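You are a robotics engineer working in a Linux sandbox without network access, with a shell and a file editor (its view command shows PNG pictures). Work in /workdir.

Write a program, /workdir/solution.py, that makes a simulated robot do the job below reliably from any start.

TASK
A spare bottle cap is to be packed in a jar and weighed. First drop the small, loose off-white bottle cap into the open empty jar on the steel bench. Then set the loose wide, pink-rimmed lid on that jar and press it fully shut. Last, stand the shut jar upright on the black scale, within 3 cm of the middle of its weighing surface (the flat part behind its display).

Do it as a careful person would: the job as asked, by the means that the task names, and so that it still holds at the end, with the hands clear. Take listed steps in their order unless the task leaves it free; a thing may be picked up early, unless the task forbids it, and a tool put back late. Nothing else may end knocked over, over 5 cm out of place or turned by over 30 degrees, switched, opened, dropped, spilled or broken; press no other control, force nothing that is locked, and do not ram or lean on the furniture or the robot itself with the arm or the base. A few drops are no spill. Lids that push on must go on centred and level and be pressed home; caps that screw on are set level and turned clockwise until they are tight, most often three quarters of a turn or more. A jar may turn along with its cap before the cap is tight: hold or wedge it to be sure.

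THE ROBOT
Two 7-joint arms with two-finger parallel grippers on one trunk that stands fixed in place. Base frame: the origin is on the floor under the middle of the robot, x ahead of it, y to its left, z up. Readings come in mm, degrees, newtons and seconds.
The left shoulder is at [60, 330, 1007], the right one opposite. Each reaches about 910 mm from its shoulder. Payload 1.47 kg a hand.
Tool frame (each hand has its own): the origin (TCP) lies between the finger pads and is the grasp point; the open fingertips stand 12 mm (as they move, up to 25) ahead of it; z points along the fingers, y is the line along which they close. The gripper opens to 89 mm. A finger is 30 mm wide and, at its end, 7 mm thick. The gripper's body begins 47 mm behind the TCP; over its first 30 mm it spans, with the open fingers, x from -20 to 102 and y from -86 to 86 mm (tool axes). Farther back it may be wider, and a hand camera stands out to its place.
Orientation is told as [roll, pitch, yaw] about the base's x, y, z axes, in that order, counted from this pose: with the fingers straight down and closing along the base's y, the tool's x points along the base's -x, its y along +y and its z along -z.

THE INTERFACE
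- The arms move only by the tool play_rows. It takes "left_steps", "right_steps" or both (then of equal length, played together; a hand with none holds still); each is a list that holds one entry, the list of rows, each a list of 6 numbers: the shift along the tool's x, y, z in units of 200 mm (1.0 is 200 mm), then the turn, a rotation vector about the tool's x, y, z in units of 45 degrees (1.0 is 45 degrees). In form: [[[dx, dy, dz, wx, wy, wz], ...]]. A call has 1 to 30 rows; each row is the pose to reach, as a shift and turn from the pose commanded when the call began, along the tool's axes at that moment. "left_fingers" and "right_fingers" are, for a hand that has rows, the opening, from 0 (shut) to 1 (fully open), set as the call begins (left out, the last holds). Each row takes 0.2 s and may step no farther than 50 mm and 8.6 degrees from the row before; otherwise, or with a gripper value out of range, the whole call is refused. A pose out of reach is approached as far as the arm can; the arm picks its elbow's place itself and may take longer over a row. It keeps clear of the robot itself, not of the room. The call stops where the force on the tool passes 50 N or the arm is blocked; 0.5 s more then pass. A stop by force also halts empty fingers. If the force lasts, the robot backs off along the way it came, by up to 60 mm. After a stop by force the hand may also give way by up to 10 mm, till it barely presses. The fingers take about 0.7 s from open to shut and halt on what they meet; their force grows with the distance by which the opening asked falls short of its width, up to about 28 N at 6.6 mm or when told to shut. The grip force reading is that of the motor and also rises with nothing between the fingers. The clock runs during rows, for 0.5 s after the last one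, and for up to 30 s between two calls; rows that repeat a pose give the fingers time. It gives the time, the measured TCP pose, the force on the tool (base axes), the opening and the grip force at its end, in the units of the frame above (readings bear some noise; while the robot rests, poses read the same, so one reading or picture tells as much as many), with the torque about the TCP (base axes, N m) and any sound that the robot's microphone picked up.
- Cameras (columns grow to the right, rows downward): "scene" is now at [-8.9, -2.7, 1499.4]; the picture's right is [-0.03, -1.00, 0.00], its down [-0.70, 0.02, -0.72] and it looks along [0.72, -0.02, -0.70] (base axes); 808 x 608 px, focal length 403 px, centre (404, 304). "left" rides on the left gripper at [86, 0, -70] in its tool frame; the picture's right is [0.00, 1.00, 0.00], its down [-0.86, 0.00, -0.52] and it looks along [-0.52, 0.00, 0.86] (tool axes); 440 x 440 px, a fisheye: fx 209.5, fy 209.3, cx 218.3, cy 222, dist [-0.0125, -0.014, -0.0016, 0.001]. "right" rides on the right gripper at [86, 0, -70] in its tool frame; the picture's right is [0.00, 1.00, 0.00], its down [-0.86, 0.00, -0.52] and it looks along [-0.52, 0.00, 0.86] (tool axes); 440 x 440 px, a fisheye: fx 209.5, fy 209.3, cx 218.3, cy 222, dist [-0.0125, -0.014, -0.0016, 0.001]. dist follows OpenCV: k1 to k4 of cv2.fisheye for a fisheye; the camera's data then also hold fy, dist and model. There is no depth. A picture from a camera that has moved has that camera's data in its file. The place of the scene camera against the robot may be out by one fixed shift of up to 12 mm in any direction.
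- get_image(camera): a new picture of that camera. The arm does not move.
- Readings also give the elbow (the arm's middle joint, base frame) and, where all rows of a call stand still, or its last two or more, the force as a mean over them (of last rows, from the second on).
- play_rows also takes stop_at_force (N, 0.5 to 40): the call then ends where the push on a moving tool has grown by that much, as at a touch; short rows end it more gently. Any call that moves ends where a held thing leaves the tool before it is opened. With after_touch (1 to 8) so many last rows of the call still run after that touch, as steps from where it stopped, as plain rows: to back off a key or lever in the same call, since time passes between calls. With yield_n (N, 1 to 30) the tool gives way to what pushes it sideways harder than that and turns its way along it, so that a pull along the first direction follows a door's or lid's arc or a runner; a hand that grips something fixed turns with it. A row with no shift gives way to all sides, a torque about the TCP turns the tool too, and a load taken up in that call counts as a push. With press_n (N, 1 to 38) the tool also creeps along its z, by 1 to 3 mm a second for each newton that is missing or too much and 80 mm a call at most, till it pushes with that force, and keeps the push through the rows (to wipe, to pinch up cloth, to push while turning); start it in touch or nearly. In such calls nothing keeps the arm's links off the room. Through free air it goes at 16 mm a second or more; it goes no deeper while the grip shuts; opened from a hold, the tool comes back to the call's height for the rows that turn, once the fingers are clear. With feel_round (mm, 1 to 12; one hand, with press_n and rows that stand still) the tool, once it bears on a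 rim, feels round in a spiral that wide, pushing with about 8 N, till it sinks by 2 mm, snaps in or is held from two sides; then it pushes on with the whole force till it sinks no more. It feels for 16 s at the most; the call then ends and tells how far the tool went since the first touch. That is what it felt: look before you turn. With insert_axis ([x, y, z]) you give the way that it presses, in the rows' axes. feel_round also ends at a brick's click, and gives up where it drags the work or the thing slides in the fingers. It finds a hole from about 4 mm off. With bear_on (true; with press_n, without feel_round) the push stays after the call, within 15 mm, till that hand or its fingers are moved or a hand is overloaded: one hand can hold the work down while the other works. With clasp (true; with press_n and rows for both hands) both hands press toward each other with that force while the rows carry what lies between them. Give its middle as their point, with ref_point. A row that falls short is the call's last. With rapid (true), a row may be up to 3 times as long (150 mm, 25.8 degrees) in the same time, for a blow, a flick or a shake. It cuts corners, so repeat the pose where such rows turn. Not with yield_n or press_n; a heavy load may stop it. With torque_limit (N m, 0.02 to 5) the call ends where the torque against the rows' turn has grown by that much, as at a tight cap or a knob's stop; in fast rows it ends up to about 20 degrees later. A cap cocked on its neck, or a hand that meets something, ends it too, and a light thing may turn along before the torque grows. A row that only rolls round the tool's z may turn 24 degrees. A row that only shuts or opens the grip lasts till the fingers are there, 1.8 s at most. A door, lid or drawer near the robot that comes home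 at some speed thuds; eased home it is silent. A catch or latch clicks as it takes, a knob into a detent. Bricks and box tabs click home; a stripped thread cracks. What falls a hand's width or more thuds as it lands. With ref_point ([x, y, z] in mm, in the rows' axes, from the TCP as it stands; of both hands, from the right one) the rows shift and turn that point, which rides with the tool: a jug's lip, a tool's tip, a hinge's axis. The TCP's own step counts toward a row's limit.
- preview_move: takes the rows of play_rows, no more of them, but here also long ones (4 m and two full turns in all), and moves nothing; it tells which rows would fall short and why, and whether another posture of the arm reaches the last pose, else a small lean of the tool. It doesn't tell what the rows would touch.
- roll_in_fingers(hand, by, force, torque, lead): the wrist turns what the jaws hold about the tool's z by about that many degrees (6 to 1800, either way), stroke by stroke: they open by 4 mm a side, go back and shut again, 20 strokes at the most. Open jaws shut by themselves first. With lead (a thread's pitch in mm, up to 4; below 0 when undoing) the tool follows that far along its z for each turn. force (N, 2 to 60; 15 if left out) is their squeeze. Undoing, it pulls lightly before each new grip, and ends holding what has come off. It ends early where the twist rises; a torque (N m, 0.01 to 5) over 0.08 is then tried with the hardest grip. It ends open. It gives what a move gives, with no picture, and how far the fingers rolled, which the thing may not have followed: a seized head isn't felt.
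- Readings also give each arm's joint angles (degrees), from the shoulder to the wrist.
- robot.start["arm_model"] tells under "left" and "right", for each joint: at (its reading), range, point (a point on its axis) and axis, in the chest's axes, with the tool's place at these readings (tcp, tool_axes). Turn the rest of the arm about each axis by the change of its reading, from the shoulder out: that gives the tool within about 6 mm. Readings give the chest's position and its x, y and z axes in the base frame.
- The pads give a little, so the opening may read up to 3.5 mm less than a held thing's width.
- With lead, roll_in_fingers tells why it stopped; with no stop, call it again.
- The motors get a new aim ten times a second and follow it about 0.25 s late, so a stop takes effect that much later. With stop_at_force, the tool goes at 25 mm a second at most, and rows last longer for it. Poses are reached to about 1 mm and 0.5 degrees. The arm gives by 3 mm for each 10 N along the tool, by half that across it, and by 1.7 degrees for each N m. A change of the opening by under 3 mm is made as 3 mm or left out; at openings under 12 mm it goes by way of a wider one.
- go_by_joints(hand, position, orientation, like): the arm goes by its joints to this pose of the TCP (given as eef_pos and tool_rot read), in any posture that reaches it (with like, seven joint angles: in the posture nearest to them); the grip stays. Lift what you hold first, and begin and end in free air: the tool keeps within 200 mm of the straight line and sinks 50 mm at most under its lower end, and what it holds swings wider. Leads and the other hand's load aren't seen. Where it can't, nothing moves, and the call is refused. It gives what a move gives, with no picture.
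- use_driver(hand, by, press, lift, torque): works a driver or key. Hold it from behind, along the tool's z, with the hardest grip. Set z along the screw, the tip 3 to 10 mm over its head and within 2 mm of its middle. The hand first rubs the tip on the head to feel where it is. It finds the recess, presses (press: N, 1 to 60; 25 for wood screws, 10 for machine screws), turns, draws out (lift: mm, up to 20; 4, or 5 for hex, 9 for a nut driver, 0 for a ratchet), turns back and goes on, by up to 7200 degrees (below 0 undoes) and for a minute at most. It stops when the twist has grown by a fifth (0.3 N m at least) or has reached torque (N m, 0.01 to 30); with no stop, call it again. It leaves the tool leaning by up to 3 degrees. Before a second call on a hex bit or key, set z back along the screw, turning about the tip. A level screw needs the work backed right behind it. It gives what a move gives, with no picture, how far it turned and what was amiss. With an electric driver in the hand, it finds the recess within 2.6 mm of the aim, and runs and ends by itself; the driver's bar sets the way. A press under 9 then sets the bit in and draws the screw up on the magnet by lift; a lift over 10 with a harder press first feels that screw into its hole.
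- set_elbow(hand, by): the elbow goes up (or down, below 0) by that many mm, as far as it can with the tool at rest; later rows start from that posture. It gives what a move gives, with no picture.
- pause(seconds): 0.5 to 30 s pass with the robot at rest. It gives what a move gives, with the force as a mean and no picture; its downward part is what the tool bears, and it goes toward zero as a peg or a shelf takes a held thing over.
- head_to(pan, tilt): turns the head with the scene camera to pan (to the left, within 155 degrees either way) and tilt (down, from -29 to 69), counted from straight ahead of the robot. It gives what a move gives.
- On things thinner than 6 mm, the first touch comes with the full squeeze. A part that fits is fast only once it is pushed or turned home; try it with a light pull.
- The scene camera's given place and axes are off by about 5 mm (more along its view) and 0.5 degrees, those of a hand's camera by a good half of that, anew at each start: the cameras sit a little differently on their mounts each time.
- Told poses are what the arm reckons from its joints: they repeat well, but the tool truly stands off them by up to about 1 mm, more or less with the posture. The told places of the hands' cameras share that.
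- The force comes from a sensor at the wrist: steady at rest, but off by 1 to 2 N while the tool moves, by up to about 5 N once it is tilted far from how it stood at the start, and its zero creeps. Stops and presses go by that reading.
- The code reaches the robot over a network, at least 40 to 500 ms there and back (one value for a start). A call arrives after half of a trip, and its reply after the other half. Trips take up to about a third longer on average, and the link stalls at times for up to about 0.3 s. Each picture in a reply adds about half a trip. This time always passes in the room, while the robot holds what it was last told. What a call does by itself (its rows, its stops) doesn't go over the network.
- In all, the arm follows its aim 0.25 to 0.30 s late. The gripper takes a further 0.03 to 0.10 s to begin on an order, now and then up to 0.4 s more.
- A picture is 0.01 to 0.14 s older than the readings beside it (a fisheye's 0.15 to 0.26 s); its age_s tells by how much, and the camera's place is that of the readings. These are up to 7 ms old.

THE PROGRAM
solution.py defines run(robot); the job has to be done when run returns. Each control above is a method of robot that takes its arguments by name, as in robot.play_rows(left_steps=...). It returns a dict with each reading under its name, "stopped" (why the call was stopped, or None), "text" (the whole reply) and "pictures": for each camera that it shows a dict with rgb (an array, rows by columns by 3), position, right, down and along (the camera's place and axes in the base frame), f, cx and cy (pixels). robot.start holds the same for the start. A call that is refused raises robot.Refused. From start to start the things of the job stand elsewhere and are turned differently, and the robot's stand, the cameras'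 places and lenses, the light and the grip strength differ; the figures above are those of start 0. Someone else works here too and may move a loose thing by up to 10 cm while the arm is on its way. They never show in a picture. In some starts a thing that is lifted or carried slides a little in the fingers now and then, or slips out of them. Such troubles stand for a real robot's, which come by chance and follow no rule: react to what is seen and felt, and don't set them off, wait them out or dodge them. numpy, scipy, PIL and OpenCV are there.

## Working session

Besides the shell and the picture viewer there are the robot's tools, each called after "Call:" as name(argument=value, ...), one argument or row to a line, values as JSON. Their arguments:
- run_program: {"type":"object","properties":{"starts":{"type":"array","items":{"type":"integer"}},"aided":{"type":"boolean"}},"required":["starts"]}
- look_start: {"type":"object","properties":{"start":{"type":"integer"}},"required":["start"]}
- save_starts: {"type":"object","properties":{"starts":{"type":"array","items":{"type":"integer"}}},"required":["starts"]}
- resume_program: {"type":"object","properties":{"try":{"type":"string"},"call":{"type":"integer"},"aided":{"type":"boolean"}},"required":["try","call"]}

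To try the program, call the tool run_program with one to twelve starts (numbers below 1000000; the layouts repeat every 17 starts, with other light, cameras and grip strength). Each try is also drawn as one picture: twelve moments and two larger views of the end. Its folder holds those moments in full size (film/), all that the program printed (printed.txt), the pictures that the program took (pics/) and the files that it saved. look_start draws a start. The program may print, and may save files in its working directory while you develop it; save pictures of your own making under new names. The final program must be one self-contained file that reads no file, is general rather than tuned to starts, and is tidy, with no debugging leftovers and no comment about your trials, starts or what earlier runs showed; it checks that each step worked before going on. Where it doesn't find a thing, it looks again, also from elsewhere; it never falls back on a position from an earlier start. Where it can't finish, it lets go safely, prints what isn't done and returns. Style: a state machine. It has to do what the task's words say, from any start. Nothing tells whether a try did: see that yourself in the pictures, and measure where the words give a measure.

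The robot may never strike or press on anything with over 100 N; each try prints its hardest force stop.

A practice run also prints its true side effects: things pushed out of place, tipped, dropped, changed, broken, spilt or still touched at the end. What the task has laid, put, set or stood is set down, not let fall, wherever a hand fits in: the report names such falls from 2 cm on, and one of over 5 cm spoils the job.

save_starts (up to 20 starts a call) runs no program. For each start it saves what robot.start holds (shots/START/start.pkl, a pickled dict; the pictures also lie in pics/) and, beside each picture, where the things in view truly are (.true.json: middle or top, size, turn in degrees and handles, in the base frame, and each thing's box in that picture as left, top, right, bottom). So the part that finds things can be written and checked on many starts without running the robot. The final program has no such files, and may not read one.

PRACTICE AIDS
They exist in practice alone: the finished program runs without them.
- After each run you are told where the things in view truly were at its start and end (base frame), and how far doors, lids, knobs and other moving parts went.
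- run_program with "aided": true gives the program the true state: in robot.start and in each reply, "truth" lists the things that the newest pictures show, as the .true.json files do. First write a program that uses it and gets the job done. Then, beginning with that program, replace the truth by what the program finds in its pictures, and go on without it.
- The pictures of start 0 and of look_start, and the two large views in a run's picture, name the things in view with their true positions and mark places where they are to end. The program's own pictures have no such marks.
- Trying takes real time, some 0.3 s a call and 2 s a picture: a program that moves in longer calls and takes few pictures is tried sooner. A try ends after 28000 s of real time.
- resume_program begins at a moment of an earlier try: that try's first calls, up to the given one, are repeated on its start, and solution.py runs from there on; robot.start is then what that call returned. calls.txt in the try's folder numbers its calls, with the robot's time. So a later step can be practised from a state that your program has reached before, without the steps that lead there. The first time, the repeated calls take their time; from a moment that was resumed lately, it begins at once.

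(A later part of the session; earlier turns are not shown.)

View /workdir/pics/m0.png

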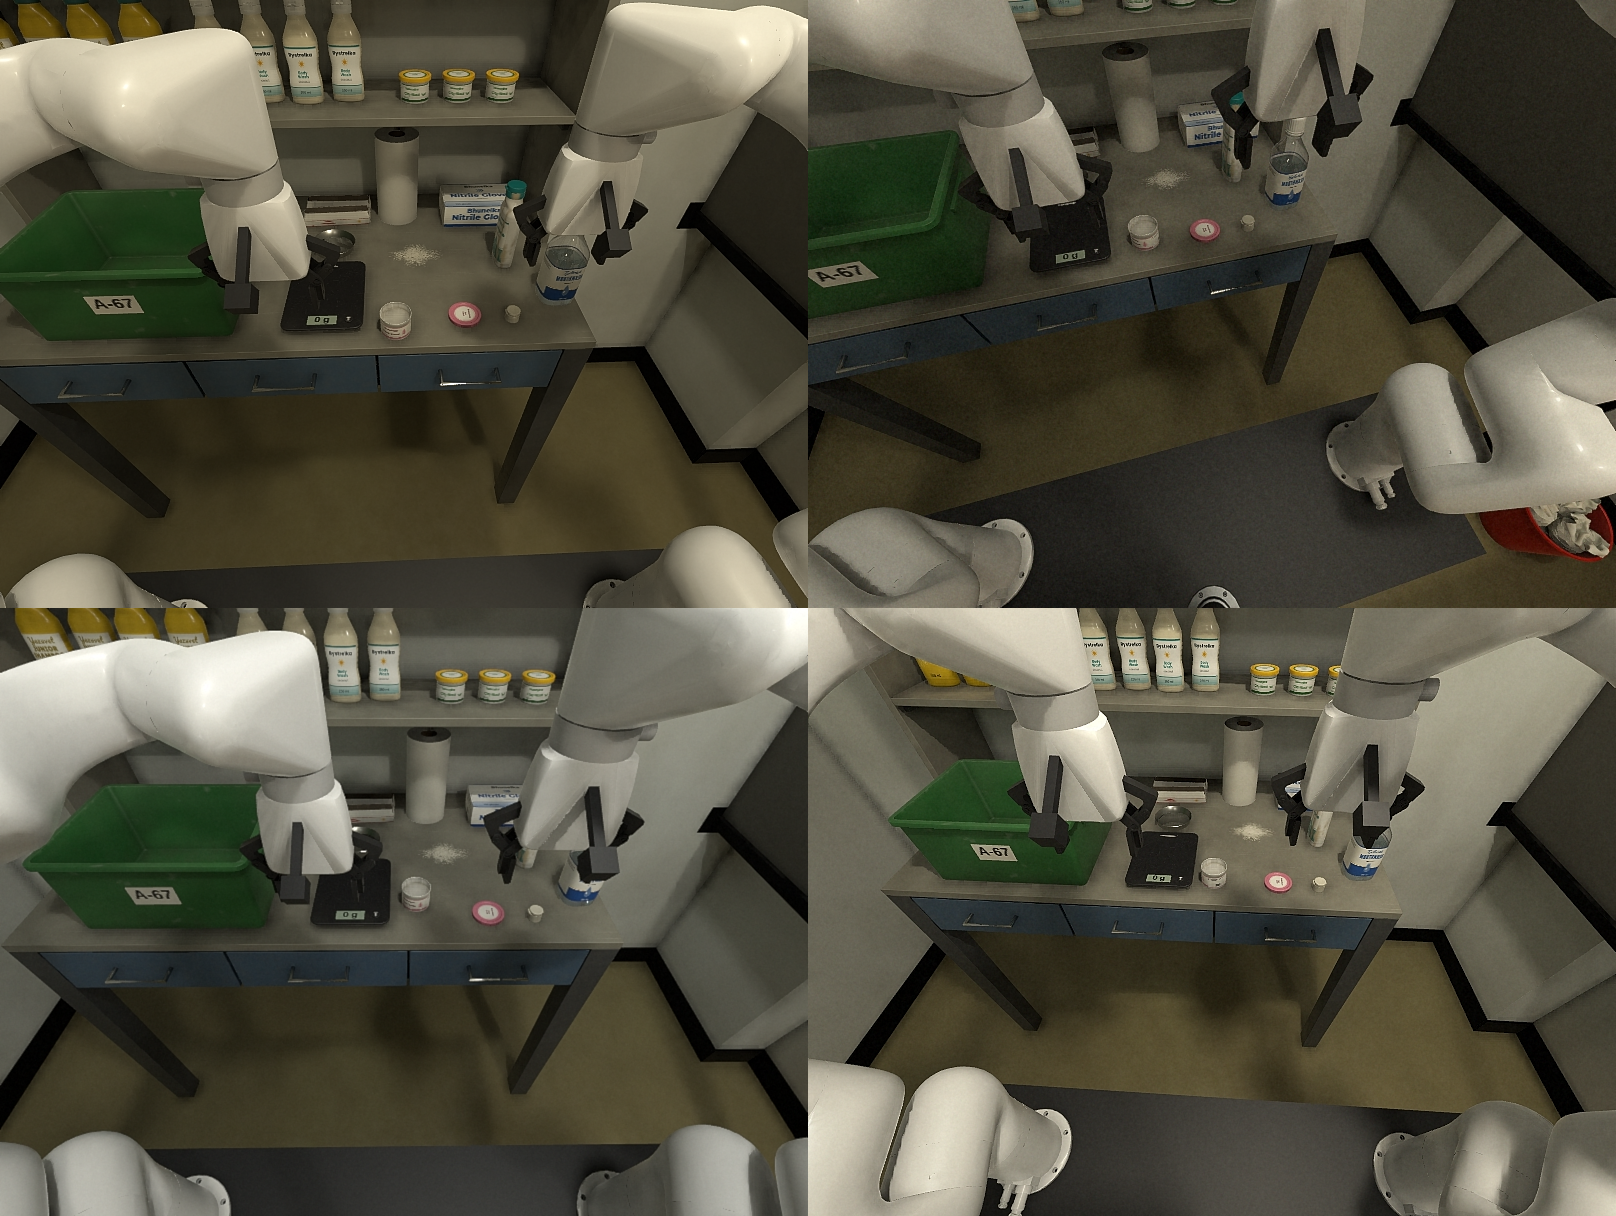

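View /workdir/pics/m4.png

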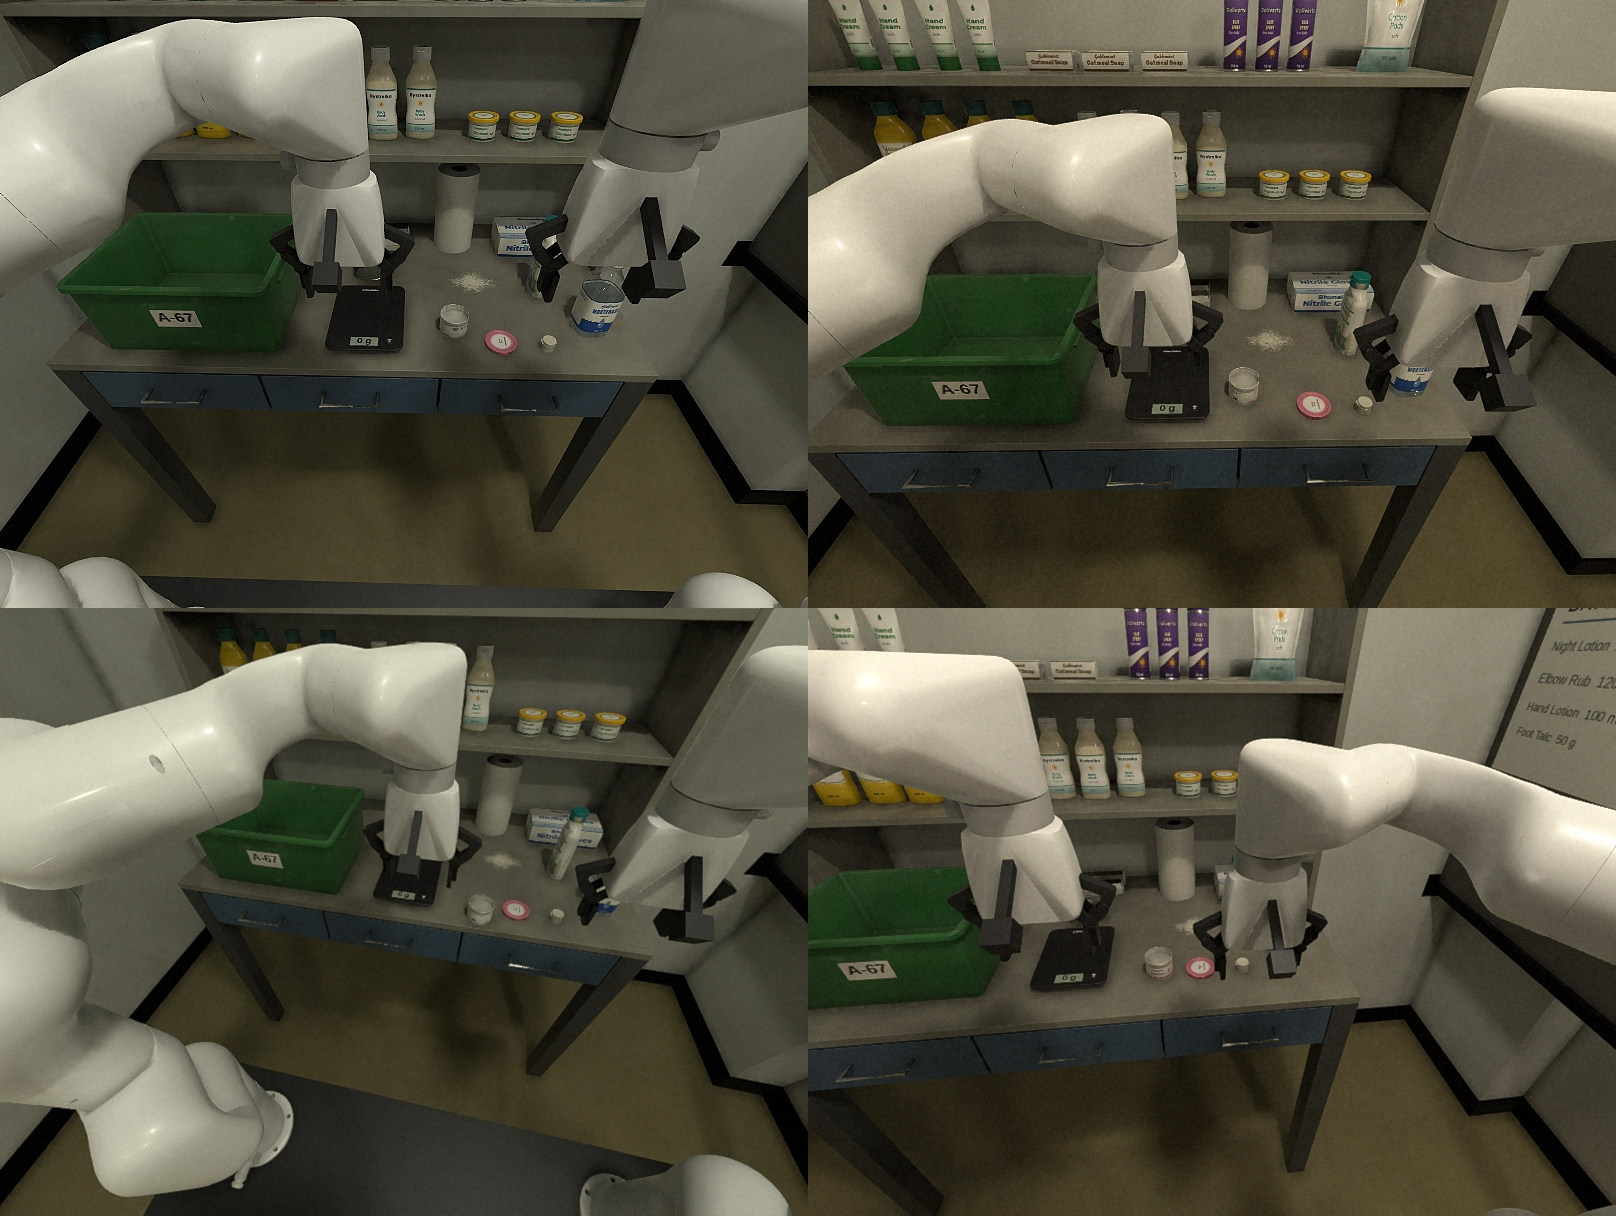

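View /workdir/pics/m12.png

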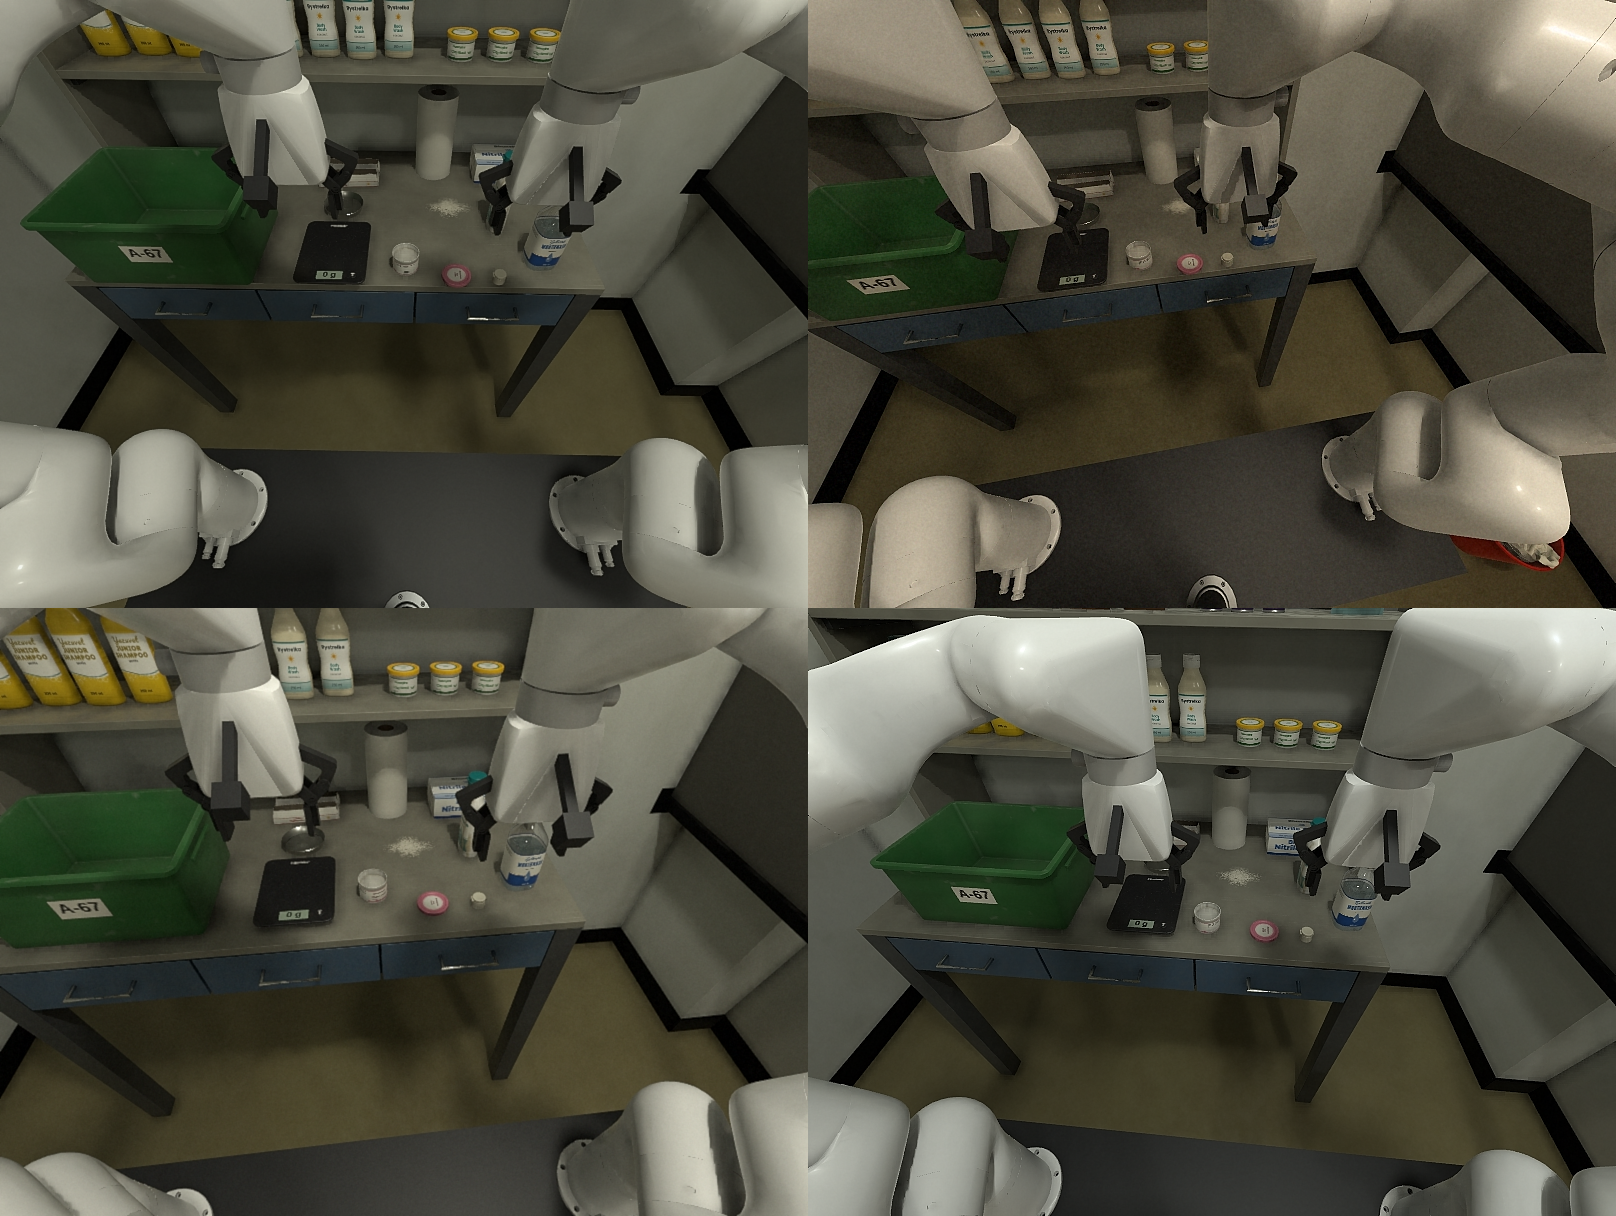

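```bash
mkdir -p /workdir/dev; cd /workdir; cat > dev/base.py <<'EOF'
import numpy as np, time, pickle
from scipy.spatial.transform import Rotation as Rot
R0=np.diag([-1.,1.,-1.])
def rpy2R(rpy): return Rot.from_euler('xyz',rpy,degrees=True).as_matrix()@R0
def toolR(yaw,tilt=0.): return Rot.from_euler('z',yaw,degrees=True).as_matrix()@Rot.from_euler('y',-tilt,degrees=True).as_matrix()@R0
class B:
    def __init__(s,robot): s.r=robot; s.last=robot.start; s.truth={}; s.upd(robot.start)
    def upd(s,rep):
        s.last=rep
        for t in rep.get('truth',[]) or []:
            if isinstance(t,dict):
                n=t['name']
                if n=='lid' and t['size'][0]<60: continue
                s.truth[n]=t
        return rep
    def pose(s,h): return np.array(s.last[h+'_eef_pos'],float),rpy2R(s.last[h+'_tool_rot'])
    def move(s,h,p,R=None,step=35.,fingers=None,hold=0,**kw):
        p0,Ra=s.pose(h)
        if R is None: R=Ra
        d=Ra.T@(np.array(p,float)-p0); w=Rot.from_matrix(Ra.T@R).as_rotvec(degrees=True)
        n=int(max(1,np.ceil(np.linalg.norm(d)/step),np.ceil(np.linalg.norm(w)/7.5)))
        n=min(n,30-hold)
        rows=[list(np.r_[d/200,w/45]*(i+1)/n) for i in range(n)]
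        rows+= [rows[-1]]*hold
        a={h+'_steps':[[[float(x) for x in r] for r in rows]]}
        if fingers is not None: a[h+'_fingers']=fingers
        t=time.time()
        rep=s.upd(s.r.play_rows(**a,**kw))
        print(f"{h} -> {np.round(p,1)} got {rep[h+'_eef_pos']} {rep[h+'_tool_rot']} F {rep[h+'_force']} T {rep[h+'_ft_torque']} gap {rep[h+'_finger_gap']} gf {rep[h+'_gripper_force']} j {rep[h+'_joint angles']} stop {rep['stopped']} clk {rep['clock']} pics {list(rep.get('pictures',{}))} {time.time()-t:.1f}s")
        return rep
    def grip(s,h,f,n=1):
        rep=s.upd(s.r.play_rows(**{h+'_steps':[[[0.]*6]*n],h+'_fingers':f}))
        print(f"{h} grip {f} got {rep[h+'_eef_pos']} F {rep[h+'_force']} gap {rep[h+'_finger_gap']} gf {rep[h+'_gripper_force']} stop {rep['stopped']} clk {rep['clock']}")
        return rep
    def pic(s,c):
        rep=s.upd(s.r.get_image(camera=c)); return rep['pictures'][c]
EOF
cat dev/base.py > solution.py; cat >> solution.py <<'EOF'
def run(robot):
    b=B(robot)
    print(robot.start['truth'])
    cap=np.array(b.truth['aloe gel cap']['centre']); lid=np.array(b.truth['lid']['centre']); jar=np.array(b.truth['used cream jar']['centre'])
    rep=b.move('left',[330,380,1200],toolR(0))
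    print(rep['text']); print(rep.keys())
    b.move('right',[330,-380,1200],toolR(0))
    rep=robot.head_to(pan=-3,tilt=45); print(rep['text'],list(rep.get('pictures',{})))
    b.pic('scene')
    b.move('right',[lid[0]-60,lid[1],1130],toolR(0))
    b.move('right',[lid[0]-20,lid[1],1020],toolR(0)); b.pic('right')
    b.move('right',[cap[0],cap[1],960],toolR(0)); b.pic('right')
    b.move('right',[lid[0],lid[1],960],toolR(0)); b.pic('right')
    b.move('right',[lid[0],lid[1],990],toolR(0))
    b.move('right',[jar[0],jar[1],990],toolR(0)); b.pic('right')
    b.move('right',[jar[0]+60,jar[1],970],toolR(0)); b.pic('right')
    b.move('right',[jar[0],jar[1],970],toolR(0)); b.pic('right')
    b.grip('right',0.4); b.pic('right')
    b.grip('right',0.0); b.pic('right')
    print(b.last['text'])
    b.move('right',[300,-80,1300],toolR(90,90)); b.pic('scene')
    b.grip('right',0.8); b.pic('scene')
EOF
```

```text
(no output)
```

Call:
run_program(
  starts=[0],
  aided=true,
)

```text
start 0: the program crashed; ended at 6 s after 4 calls; force stops 0; side effects: none; picture: runs/002_start0/film.png
truly, at the start (base frame, mm): aloe gel cap middle [570.0, -252.0, 889.0], turned 180.0 degrees; used cream jar middle [547.0, -4.0, 905.0], turned -95.0 degrees; kitchen scale pan top [666.0, 148.0, 898.0], turned -90.0 degrees; lid middle [638.0, -362.0, 1081.0], turned -85.0 degrees; aloe gel flip lid middle [570.0, -252.0, 902.0], turned to -0.0 degrees (shut 0.0, open 150.0); mouthwash bottle middle [638.0, -362.0, 986.0], turned -85.0 degrees; lid middle [580.0, -152.0, 885.0], turned 180.0 degrees; kitchen scale tare button middle [562.0, 93.0, 899.0], slid to -0.0 (shut 0.0, open 2.0); shampoo bottle flip lid middle [770.0, -272.0, 1080.0], turned to -0.0 degrees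 (shut 0.0, open 150.0); kitchen scale middle [648.0, 148.0, 889.0], turned -90.0 degrees; shampoo bottle middle [770.0, -272.0, 977.0], turned 180.0 degrees
truly, at the end (base frame, mm): aloe gel cap middle [570.0, -252.0, 889.0], turned 180.0 degrees; used cream jar middle [547.0, -4.0, 905.0], turned -95.0 degrees; kitchen scale pan top [666.0, 148.0, 898.0], turned -90.0 degrees; lid middle [638.0, -362.0, 1081.0], turned -85.0 degrees; mouthwash bottle middle [638.0, -362.0, 986.0], turned -85.0 degrees; aloe gel flip lid middle [570.0, -252.0, 902.0], turned to -0.0 degrees (shut 0.0, open 150.0); stacking box middle [678.0, 518.0, 970.0], turned -90.0 degrees
truly, parts that move: aloe gel flip lid turns from 0 (shut) to 150 (open) degrees: -0 at the start, -0 to -0 on the way, -0 at the end; kitchen scale tare button slides from 0 (shut) to 2 (open) mm: -0 at the start, -0 to -0 on the way, -0 at the end; shampoo bottle flip lid turns from 0 (shut) to 150 (open) degrees: -0 at the start, -0 to -0 on the way, -0 at the end
ool_rot: [-0.2, 0.0, 0.0]
right_force: [0.4, -0.1, 0.1]
right_ft_torque: [0.0, 0.05, 0.0]
right_finger_gap: 88.8
right_gripper_force: 0.0
right_joint angles: [95.7, -38.2, -51.7, 100.0, -30.1, 104.1, -137.1]
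right_elbow: [116.1, -481.1, 1257.0]
left joints allow a turn about the tool's z of: [70.0, -360.0]
chest position: [0.1, 0.2, 1007.1]
chest axes: [[1.0, 0.0, 0.0], [0.0, 1.0, 0.0], [0.0, 0.0, 1.0]]
head pan, tilt: [-1.7, 44.2]
dict_keys(['stopped', 'text', 'clock', 'left_eef_pos', 'left_tool_rot', 'left_force', 'left_ft_torque', 'left_finger_gap', 'left_gripper_force', 'left_joint angles', 'left_elbow', 'right_eef_pos', 'right_tool_rot', 'right_force', 'right_ft_torque', 'right_finger_gap', 'right_gripper_force', 'right_joint angles', 'right_elbow', "left joints allow a turn about the tool's z of", 'chest position', 'chest axes', 'head pan, tilt', 'truth', 'pictures'])
right -> [ 330 -380 1200] got [329.8, -379.9, 1199.9] [-0.1, 0.0, 0.0] F [0.3, 0.2, 0.1] T [-0.03, 0.05, 0.0] gap 88.8 gf 0.0 j [78.1, -55.8, -33.9, 103.4, -33.3, 122.6, -142.0] stop None clk 4.6 pics [] 0.8s
clock: 5.8
left_eef_pos: [330.5, 379.5, 1199.9]
left_tool_rot: [0.0, 0.0, -0.1]
left_force: [0.1, -0.5, -0.3]
left_ft_torque: [0.07, 0.02, 0.0]
left_finger_gap: 88.8
left_gripper_force: 0.0
left_joint angles: [45.1, -41.0, -28.1, 106.0, -19.2, 110.4, -163.9]
left_elbow: [-32.9, 459.0, 1259.0]
right_eef_pos: [330.3, -379.7, 1200.0]
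right_tool_rot: [-0.2, 0.1, 0.0]
right_force: [0.2, 0.1, 0.2]
right_ft_torque: [-0.01, 0.04, 0.0]
right_finger_gap: 88.8
right_gripper_force: 0.1
right_joint angles: [78.2, -55.6, -34.0, 103.2, -33.2, 122.7, -142.1]
right_elbow: [44.2, -548.8, 1208.2]
chest position: [0.1, 0.2, 1007.1]
chest axes: [[1.0, 0.0, 0.0], [0.0, 1.0, 0.0], [0.0, 0.0, 1.0]]
head pan, tilt: [-3.0, 45.0] []
Traceback (most recent call last):
  File "solution.py", line 46, in run
    b.move('right',[lid[0]-60,lid[1],1130],toolR(0))
    ~~~~~~^^^^^^^^^^^^^^^^^^^^^^^^^^^^^^^^^^^^^^^^^^
  File "solution.py", line 18, in move
    p0,Ra=s.pose(h)
          ~~~~~~^^^
  File "solution.py", line 16, in pose
    def pose(s,h): return np.array(s.last[h+'_eef_pos'],float),rpy2R(s.last[h+'_tool_rot'])
                                   ~~~~~~^^^^^^^^^^^^^^
KeyError: 'right_eef_pos'
```

```bash
cd /workdir; sed -i "s/        s.last=rep$/        if 'right_eef_pos' in rep: s.last=rep/" dev/base.py solution.py; sed -i "s/print(robot.start\['truth'\])/pass/; s/print(rep\['text'\]); print(rep.keys())/pass/; s/; print(rep\['text'\],list(rep.get('pictures',{})))//" solution.py; ls runs/002_start0 runs/002_start0/*; cat runs/002_start0/calls.txt
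```

```text
runs/002_start0/calls.txt
runs/002_start0/film.png
runs/002_start0/printed.txt
runs/002_start0/solution.py

runs/002_start0:
calls.txt
film
film.png
pics
printed.txt
solution.py

runs/002_start0/film:
00_0s.png
01_0s.png
02_6s.png
03_6s.png
04_6s.png
05_6s.png
06_6s.png
07_6s.png
08_6s.png
09_6s.png
10_6s.png
11_6s.png

runs/002_start0/pics:
000_left.json
000_left.png
000_right.json
000_right.png
000_scene.json
000_scene.png
005_scene.json
005_scene.png
1 2.9 s play_rows
2 4.6 s play_rows
3 5.8 s head_to
4 5.9 s get_image
```

Call:
run_program(
  starts=[0],
  aided=true,
)

```text
start 0: the program ran to its end; ended at 30 s after 26 calls; force stops 0; side effects: none; picture: runs/003_start0/film.png
truly, at the start (base frame, mm): aloe gel cap middle [570.0, -252.0, 889.0], turned 180.0 degrees; used cream jar middle [547.0, -4.0, 905.0], turned -95.0 degrees; kitchen scale pan top [666.0, 148.0, 898.0], turned -90.0 degrees; lid middle [638.0, -362.0, 1081.0], turned -85.0 degrees; aloe gel flip lid middle [570.0, -252.0, 902.0], turned to -0.0 degrees (shut 0.0, open 150.0); mouthwash bottle middle [638.0, -362.0, 986.0], turned -85.0 degrees; lid middle [580.0, -152.0, 885.0], turned 180.0 degrees; kitchen scale tare button middle [562.0, 93.0, 899.0], slid to -0.0 (shut 0.0, open 2.0); shampoo bottle flip lid middle [770.0, -272.0, 1080.0], turned to -0.0 degrees (shut 0.0, open 150.0); kitchen scale middle [648.0, 148.0, 889.0], turned -90.0 degrees; shampoo bottle middle [770.0, -272.0, 977.0], turned 180.0 degrees
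truly, at the end (base frame, mm): aloe gel cap middle [570.0, -252.0, 889.0], turned 180.0 degrees; used cream jar middle [547.0, -4.0, 905.0], turned -95.0 degrees; kitchen scale pan top [666.0, 148.0, 898.0], turned -90.0 degrees; stacking box middle [678.0, 518.0, 970.0], turned -90.0 degrees
truly, parts that move: aloe gel flip lid turns from 0 (shut) to 150 (open) degrees: -0 at the start, -0 to -0 on the way, -0 at the end; kitchen scale tare button slides from 0 (shut) to 2 (open) mm: -0 at the start, -0 to -0 on the way, -0 at the end; shampoo bottle flip lid turns from 0 (shut) to 150 (open) degrees: -0 at the start, -0 to -0 on the way, -0 at the end; right bench drawer slides from 0 (shut) to 360 (open) mm: 0 at the start, 0 to 0 on the way, 0 at the end; middle bench drawer slides from 0 (shut) to 360 (open) mm: 0 at the start, 0 to 0 on the way, 0 at the end
8.8 gf 0.1 j [120.7, -36.5, -95.9, 105.0, -37.6, 74.0, -145.0] stop None clk 10.9 pics [] 0.8s
right -> [ 580. -152.  960.] got [581.5, -153.5, 959.4] [-0.2, 0.0, -0.2] F [0.4, -0.2, 0.5] T [0.02, 0.04, 0.0] gap 88.8 gf 0.0 j [141.5, -38.5, -104.6, 95.9, -38.4, 76.5, -136.2] stop None clk 12.5 pics [] 0.6s
right -> [ 580. -152.  990.] got [579.2, -151.9, 989.4] [0.0, -0.1, -0.1] F [0.2, -0.1, -0.3] T [-0.01, 0.03, -0.01] gap 88.8 gf 0.0 j [141.1, -37.1, -102.4, 93.0, -36.8, 80.1, -136.9] stop None clk 13.7 pics [] 0.5s
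right -> [547.  -4. 990.] got [547.3, -4.4, 990.5] [0.0, -0.1, 0.0] F [0.3, 0.1, 0.4] T [-0.01, 0.04, 0.0] gap 88.8 gf 0.1 j [166.5, -41.3, -109.5, 81.9, -38.9, 83.5, -123.5] stop None clk 16.2 pics [] 1.0s
right -> [607.  -4. 970.] got [606.4, -3.3, 969.7] [0.0, 0.1, 0.5] F [0.1, 0.7, -0.1] T [-0.11, 0.0, 0.01] gap 88.8 gf 0.1 j [175.3, -52.1, -112.5, 65.6, -46.7, 88.9, -127.9] stop None clk 17.7 pics [] 0.6s
right -> [547.  -4. 970.] got [547.8, -3.4, 970.3] [-0.1, 0.1, -0.1] F [0.3, 0.4, -0.2] T [-0.05, 0.04, 0.0] gap 88.8 gf 0.1 j [165.0, -45.8, -105.8, 83.4, -43.9, 83.6, -120.7] stop None clk 19.9 pics [] 0.8s
right grip 0.4 got [547.6, -3.3, 970.3] F [0.3, 0.3, -0.2] gap 35.6 gf 0.0 stop None clk 21.5
right grip 0.0 got [547.6, -3.3, 970.3] F [0.4, 0.3, -0.2] gap 0.0 gf 22.9 stop None clk 23.0
clock: 23.0
left_eef_pos: [329.7, 380.0, 1199.9]
left_tool_rot: [0.0, 0.0, -0.1]
left_force: [0.0, -0.4, -0.2]
left_mean force: [-0.16, -0.28, -0.02]
left_ft_torque: [0.07, 0.0, 0.0]
left_finger_gap: 88.8
left_gripper_force: 0.2
left_joint angles: [45.0, -41.1, -28.0, 106.0, -19.3, 110.5, -163.9]
left_elbow: [-34.0, 458.9, 1257.9]
right_eef_pos: [547.6, -3.3, 970.3]
right_tool_rot: [-0.1, 0.1, -0.1]
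right_force: [0.4, 0.3, -0.2]
right_mean force: [0.4, 0.3, -0.15]
right_ft_torque: [-0.04, 0.06, 0.0]
right_finger_gap: 0.0
right_gripper_force: 22.9
right_joint angles: [165.0, -45.8, -105.8, 83.5, -44.0, 83.6, -120.7]
right_elbow: [285.9, -338.1, 1200.8]
right joints allow a turn about the tool's z of: [300.0, -60.0]
chest position: [0.1, 0.2, 1007.1]
chest axes: [[1.0, 0.0, 0.0], [0.0, 1.0, 0.0], [0.0, 0.0, 1.0]]
head pan, tilt: [-2.9, 45.0]
right -> [ 300  -80 1300] got [299.3, -79.2, 1299.9] [171.1, -89.7, -81.3] F [0.4, -2.4, 0.3] T [-0.06, 0.0, 0.06] gap 0.0 gf 22.6 j [125.8, -108.3, -38.9, 143.3, -62.6, 43.8, -175.1] stop None clk 28.2 pics [] 2.9s
right grip 0.8 got [298.6, -80.4, 1299.9] F [0.5, -2.4, 0.5] gap 70.8 gf 0.0 stop None clk 29.9
```

```bash
cd /workdir; head -8 runs/003_start0/printed.txt; ls runs/003_start0/pics; cat > dev/mont.py <<'EOF'
import sys,cv2,numpy as np
def mont(ims,cols,out,scale=1.0):
    ims=[cv2.resize(i,None,fx=scale,fy=scale,interpolation=cv2.INTER_CUBIC if scale>1 else cv2.INTER_AREA) if scale!=1 else i for i in ims]
    h=max(i.shape[0] for i in ims); w=max(i.shape[1] for i in ims)
    rows=(len(ims)+cols-1)//cols
    M=np.zeros((rows*h,cols*w,3),np.uint8)
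    for k,i in enumerate(ims):
        if i.ndim==2: i=np.dstack([i]*3)
        M[k//cols*h:k//cols*h+i.shape[0],k%cols*w:k%cols*w+i.shape[1]]=i
    cv2.imwrite(out,M)
if __name__=='__main__':
    out,cols,scale=sys.argv[1],int(sys.argv[2]),float(sys.argv[3])
    mont([cv2.imread(f) for f in sys.argv[4:]],cols,out,scale)
EOF
python3 dev/mont.py pics/a.png 3 1.3 $(ls runs/003_start0/pics/*_right.png | tail -8 | grep -v xx)
```

```text
left -> [ 330  380 1200] got [329.6, 380.0, 1200.2] [-0.1, 0.0, -0.1] F [0.3, -0.2, -0.1] T [0.03, 0.04, 0.0] gap 88.8 gf 0.2 j [45.0, -41.2, -28.1, 106.0, -19.2, 110.5, -163.9] stop None clk 2.1 pics [] 1.1s
right -> [ 330 -380 1200] got [330.0, -379.6, 1200.6] [-0.1, -0.1, 0.0] F [-0.4, 0.8, -0.3] T [-0.11, -0.06, -0.01] gap 88.8 gf 0.0 j [78.3, -55.8, -33.9, 103.2, -33.3, 122.7, -142.0] stop None clk 3.8 pics [] 0.8s
right -> [ 520. -152. 1130.] got [519.8, -151.8, 1129.4] [-0.1, 0.0, -0.1] F [-0.1, 0.1, 0.2] T [-0.01, -0.03, 0.0] gap 88.8 gf 0.1 j [132.5, -26.0, -89.4, 83.5, -26.2, 96.2, -139.8] stop None clk 7.7 pics [] 1.2s
right -> [ 560. -152. 1020.] got [559.4, -151.4, 1019.7] [0.0, 0.4, 0.1] F [0.4, 0.5, 0.2] T [-0.06, 0.06, -0.01] gap 88.8 gf 0.0 j [137.3, -34.2, -97.7, 93.3, -33.9, 83.2, -137.3] stop None clk 9.2 pics [] 0.7s
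right -> [ 570. -252.  960.] got [569.9, -251.3, 960.3] [0.4, -0.2, 0.1] F [0.1, 0.2, 0.3] T [-0.03, 0.02, 0.0] gap 88.8 gf 0.1 j [120.7, -36.5, -95.9, 105.0, -37.6, 74.0, -145.0] stop None clk 10.9 pics [] 0.8s
right -> [ 580. -152.  960.] got [581.5, -153.5, 959.4] [-0.2, 0.0, -0.2] F [0.4, -0.2, 0.5] T [0.02, 0.04, 0.0] gap 88.8 gf 0.0 j [141.5, -38.5, -104.6, 95.9, -38.4, 76.5, -136.2] stop None clk 12.5 pics [] 0.6s
right -> [ 580. -152.  990.] got [579.2, -151.9, 989.4] [0.0, -0.1, -0.1] F [0.2, -0.1, -0.3] T [-0.01, 0.03, -0.01] gap 88.8 gf 0.0 j [141.1, -37.1, -102.4, 93.0, -36.8, 80.1, -136.9] stop None clk 13.7 pics [] 0.5s
right -> [547.  -4. 990.] got [547.3, -4.4, 990.5] [0.0, -0.1, 0.0] F [0.3, 0.1, 0.4] T [-0.01, 0.04, 0.0] gap 88.8 gf 0.1 j [166.5, -41.3, -109.5, 81.9, -38.9, 83.5, -123.5] stop None clk 16.2 pics [] 1.0s
000_left.json
000_left.png
000_right.json
000_right.png
000_scene.json
000_scene.png
004_scene.json
004_scene.png
007_right.json
007_right.png
010_right.json
010_right.png
012_right.json
012_right.png
016_right.json
016_right.png
018_right.json
018_right.png
020_right.json
020_right.png
023_right.json
023_right.png
025_right.json
025_right.png
028_scene.json
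028_scene.png
030_scene.json
030_scene.png
```

View /workdir/pics/a.png

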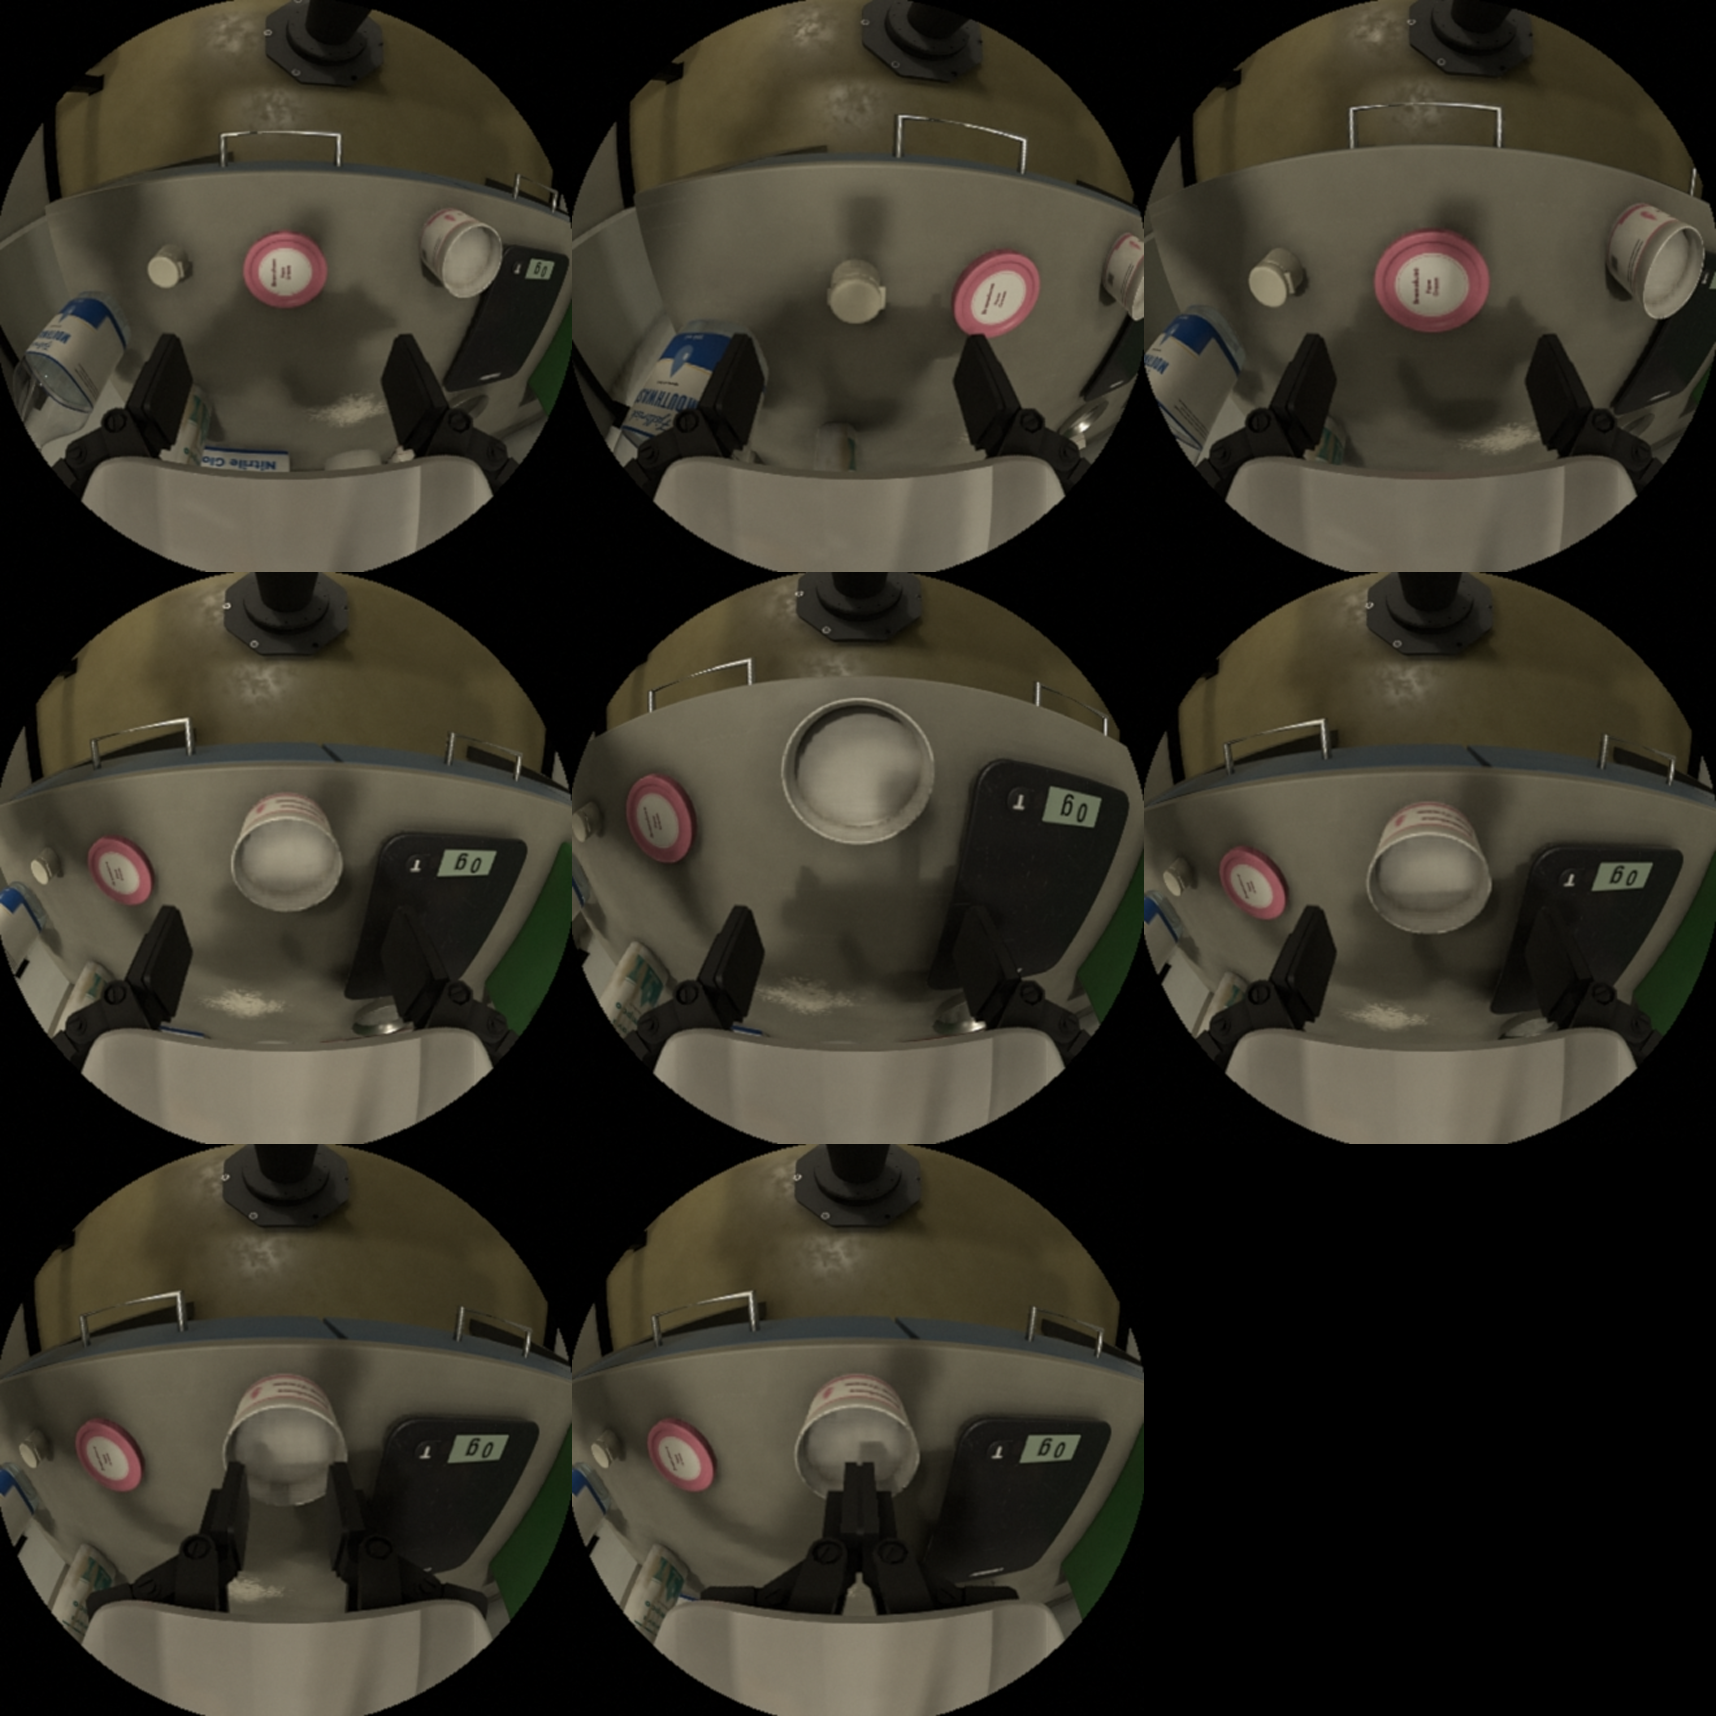

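```bash
cd /workdir; python3 - <<'EOF'
import cv2,sys
sys.path.insert(0,'dev')
from mont import mont
a=cv2.imread('runs/003_start0/pics/004_scene.png'); b=cv2.imread('runs/003_start0/pics/028_scene.png'); c=cv2.imread('runs/003_start0/pics/030_scene.png')
z=cv2.resize(a[200:350,260:600],None,fx=2.37,fy=2.37,interpolation=cv2.INTER_CUBIC)
mont([a,z,b,c],2,'pics/a.png')
EOF
```

```text
(no output)
```

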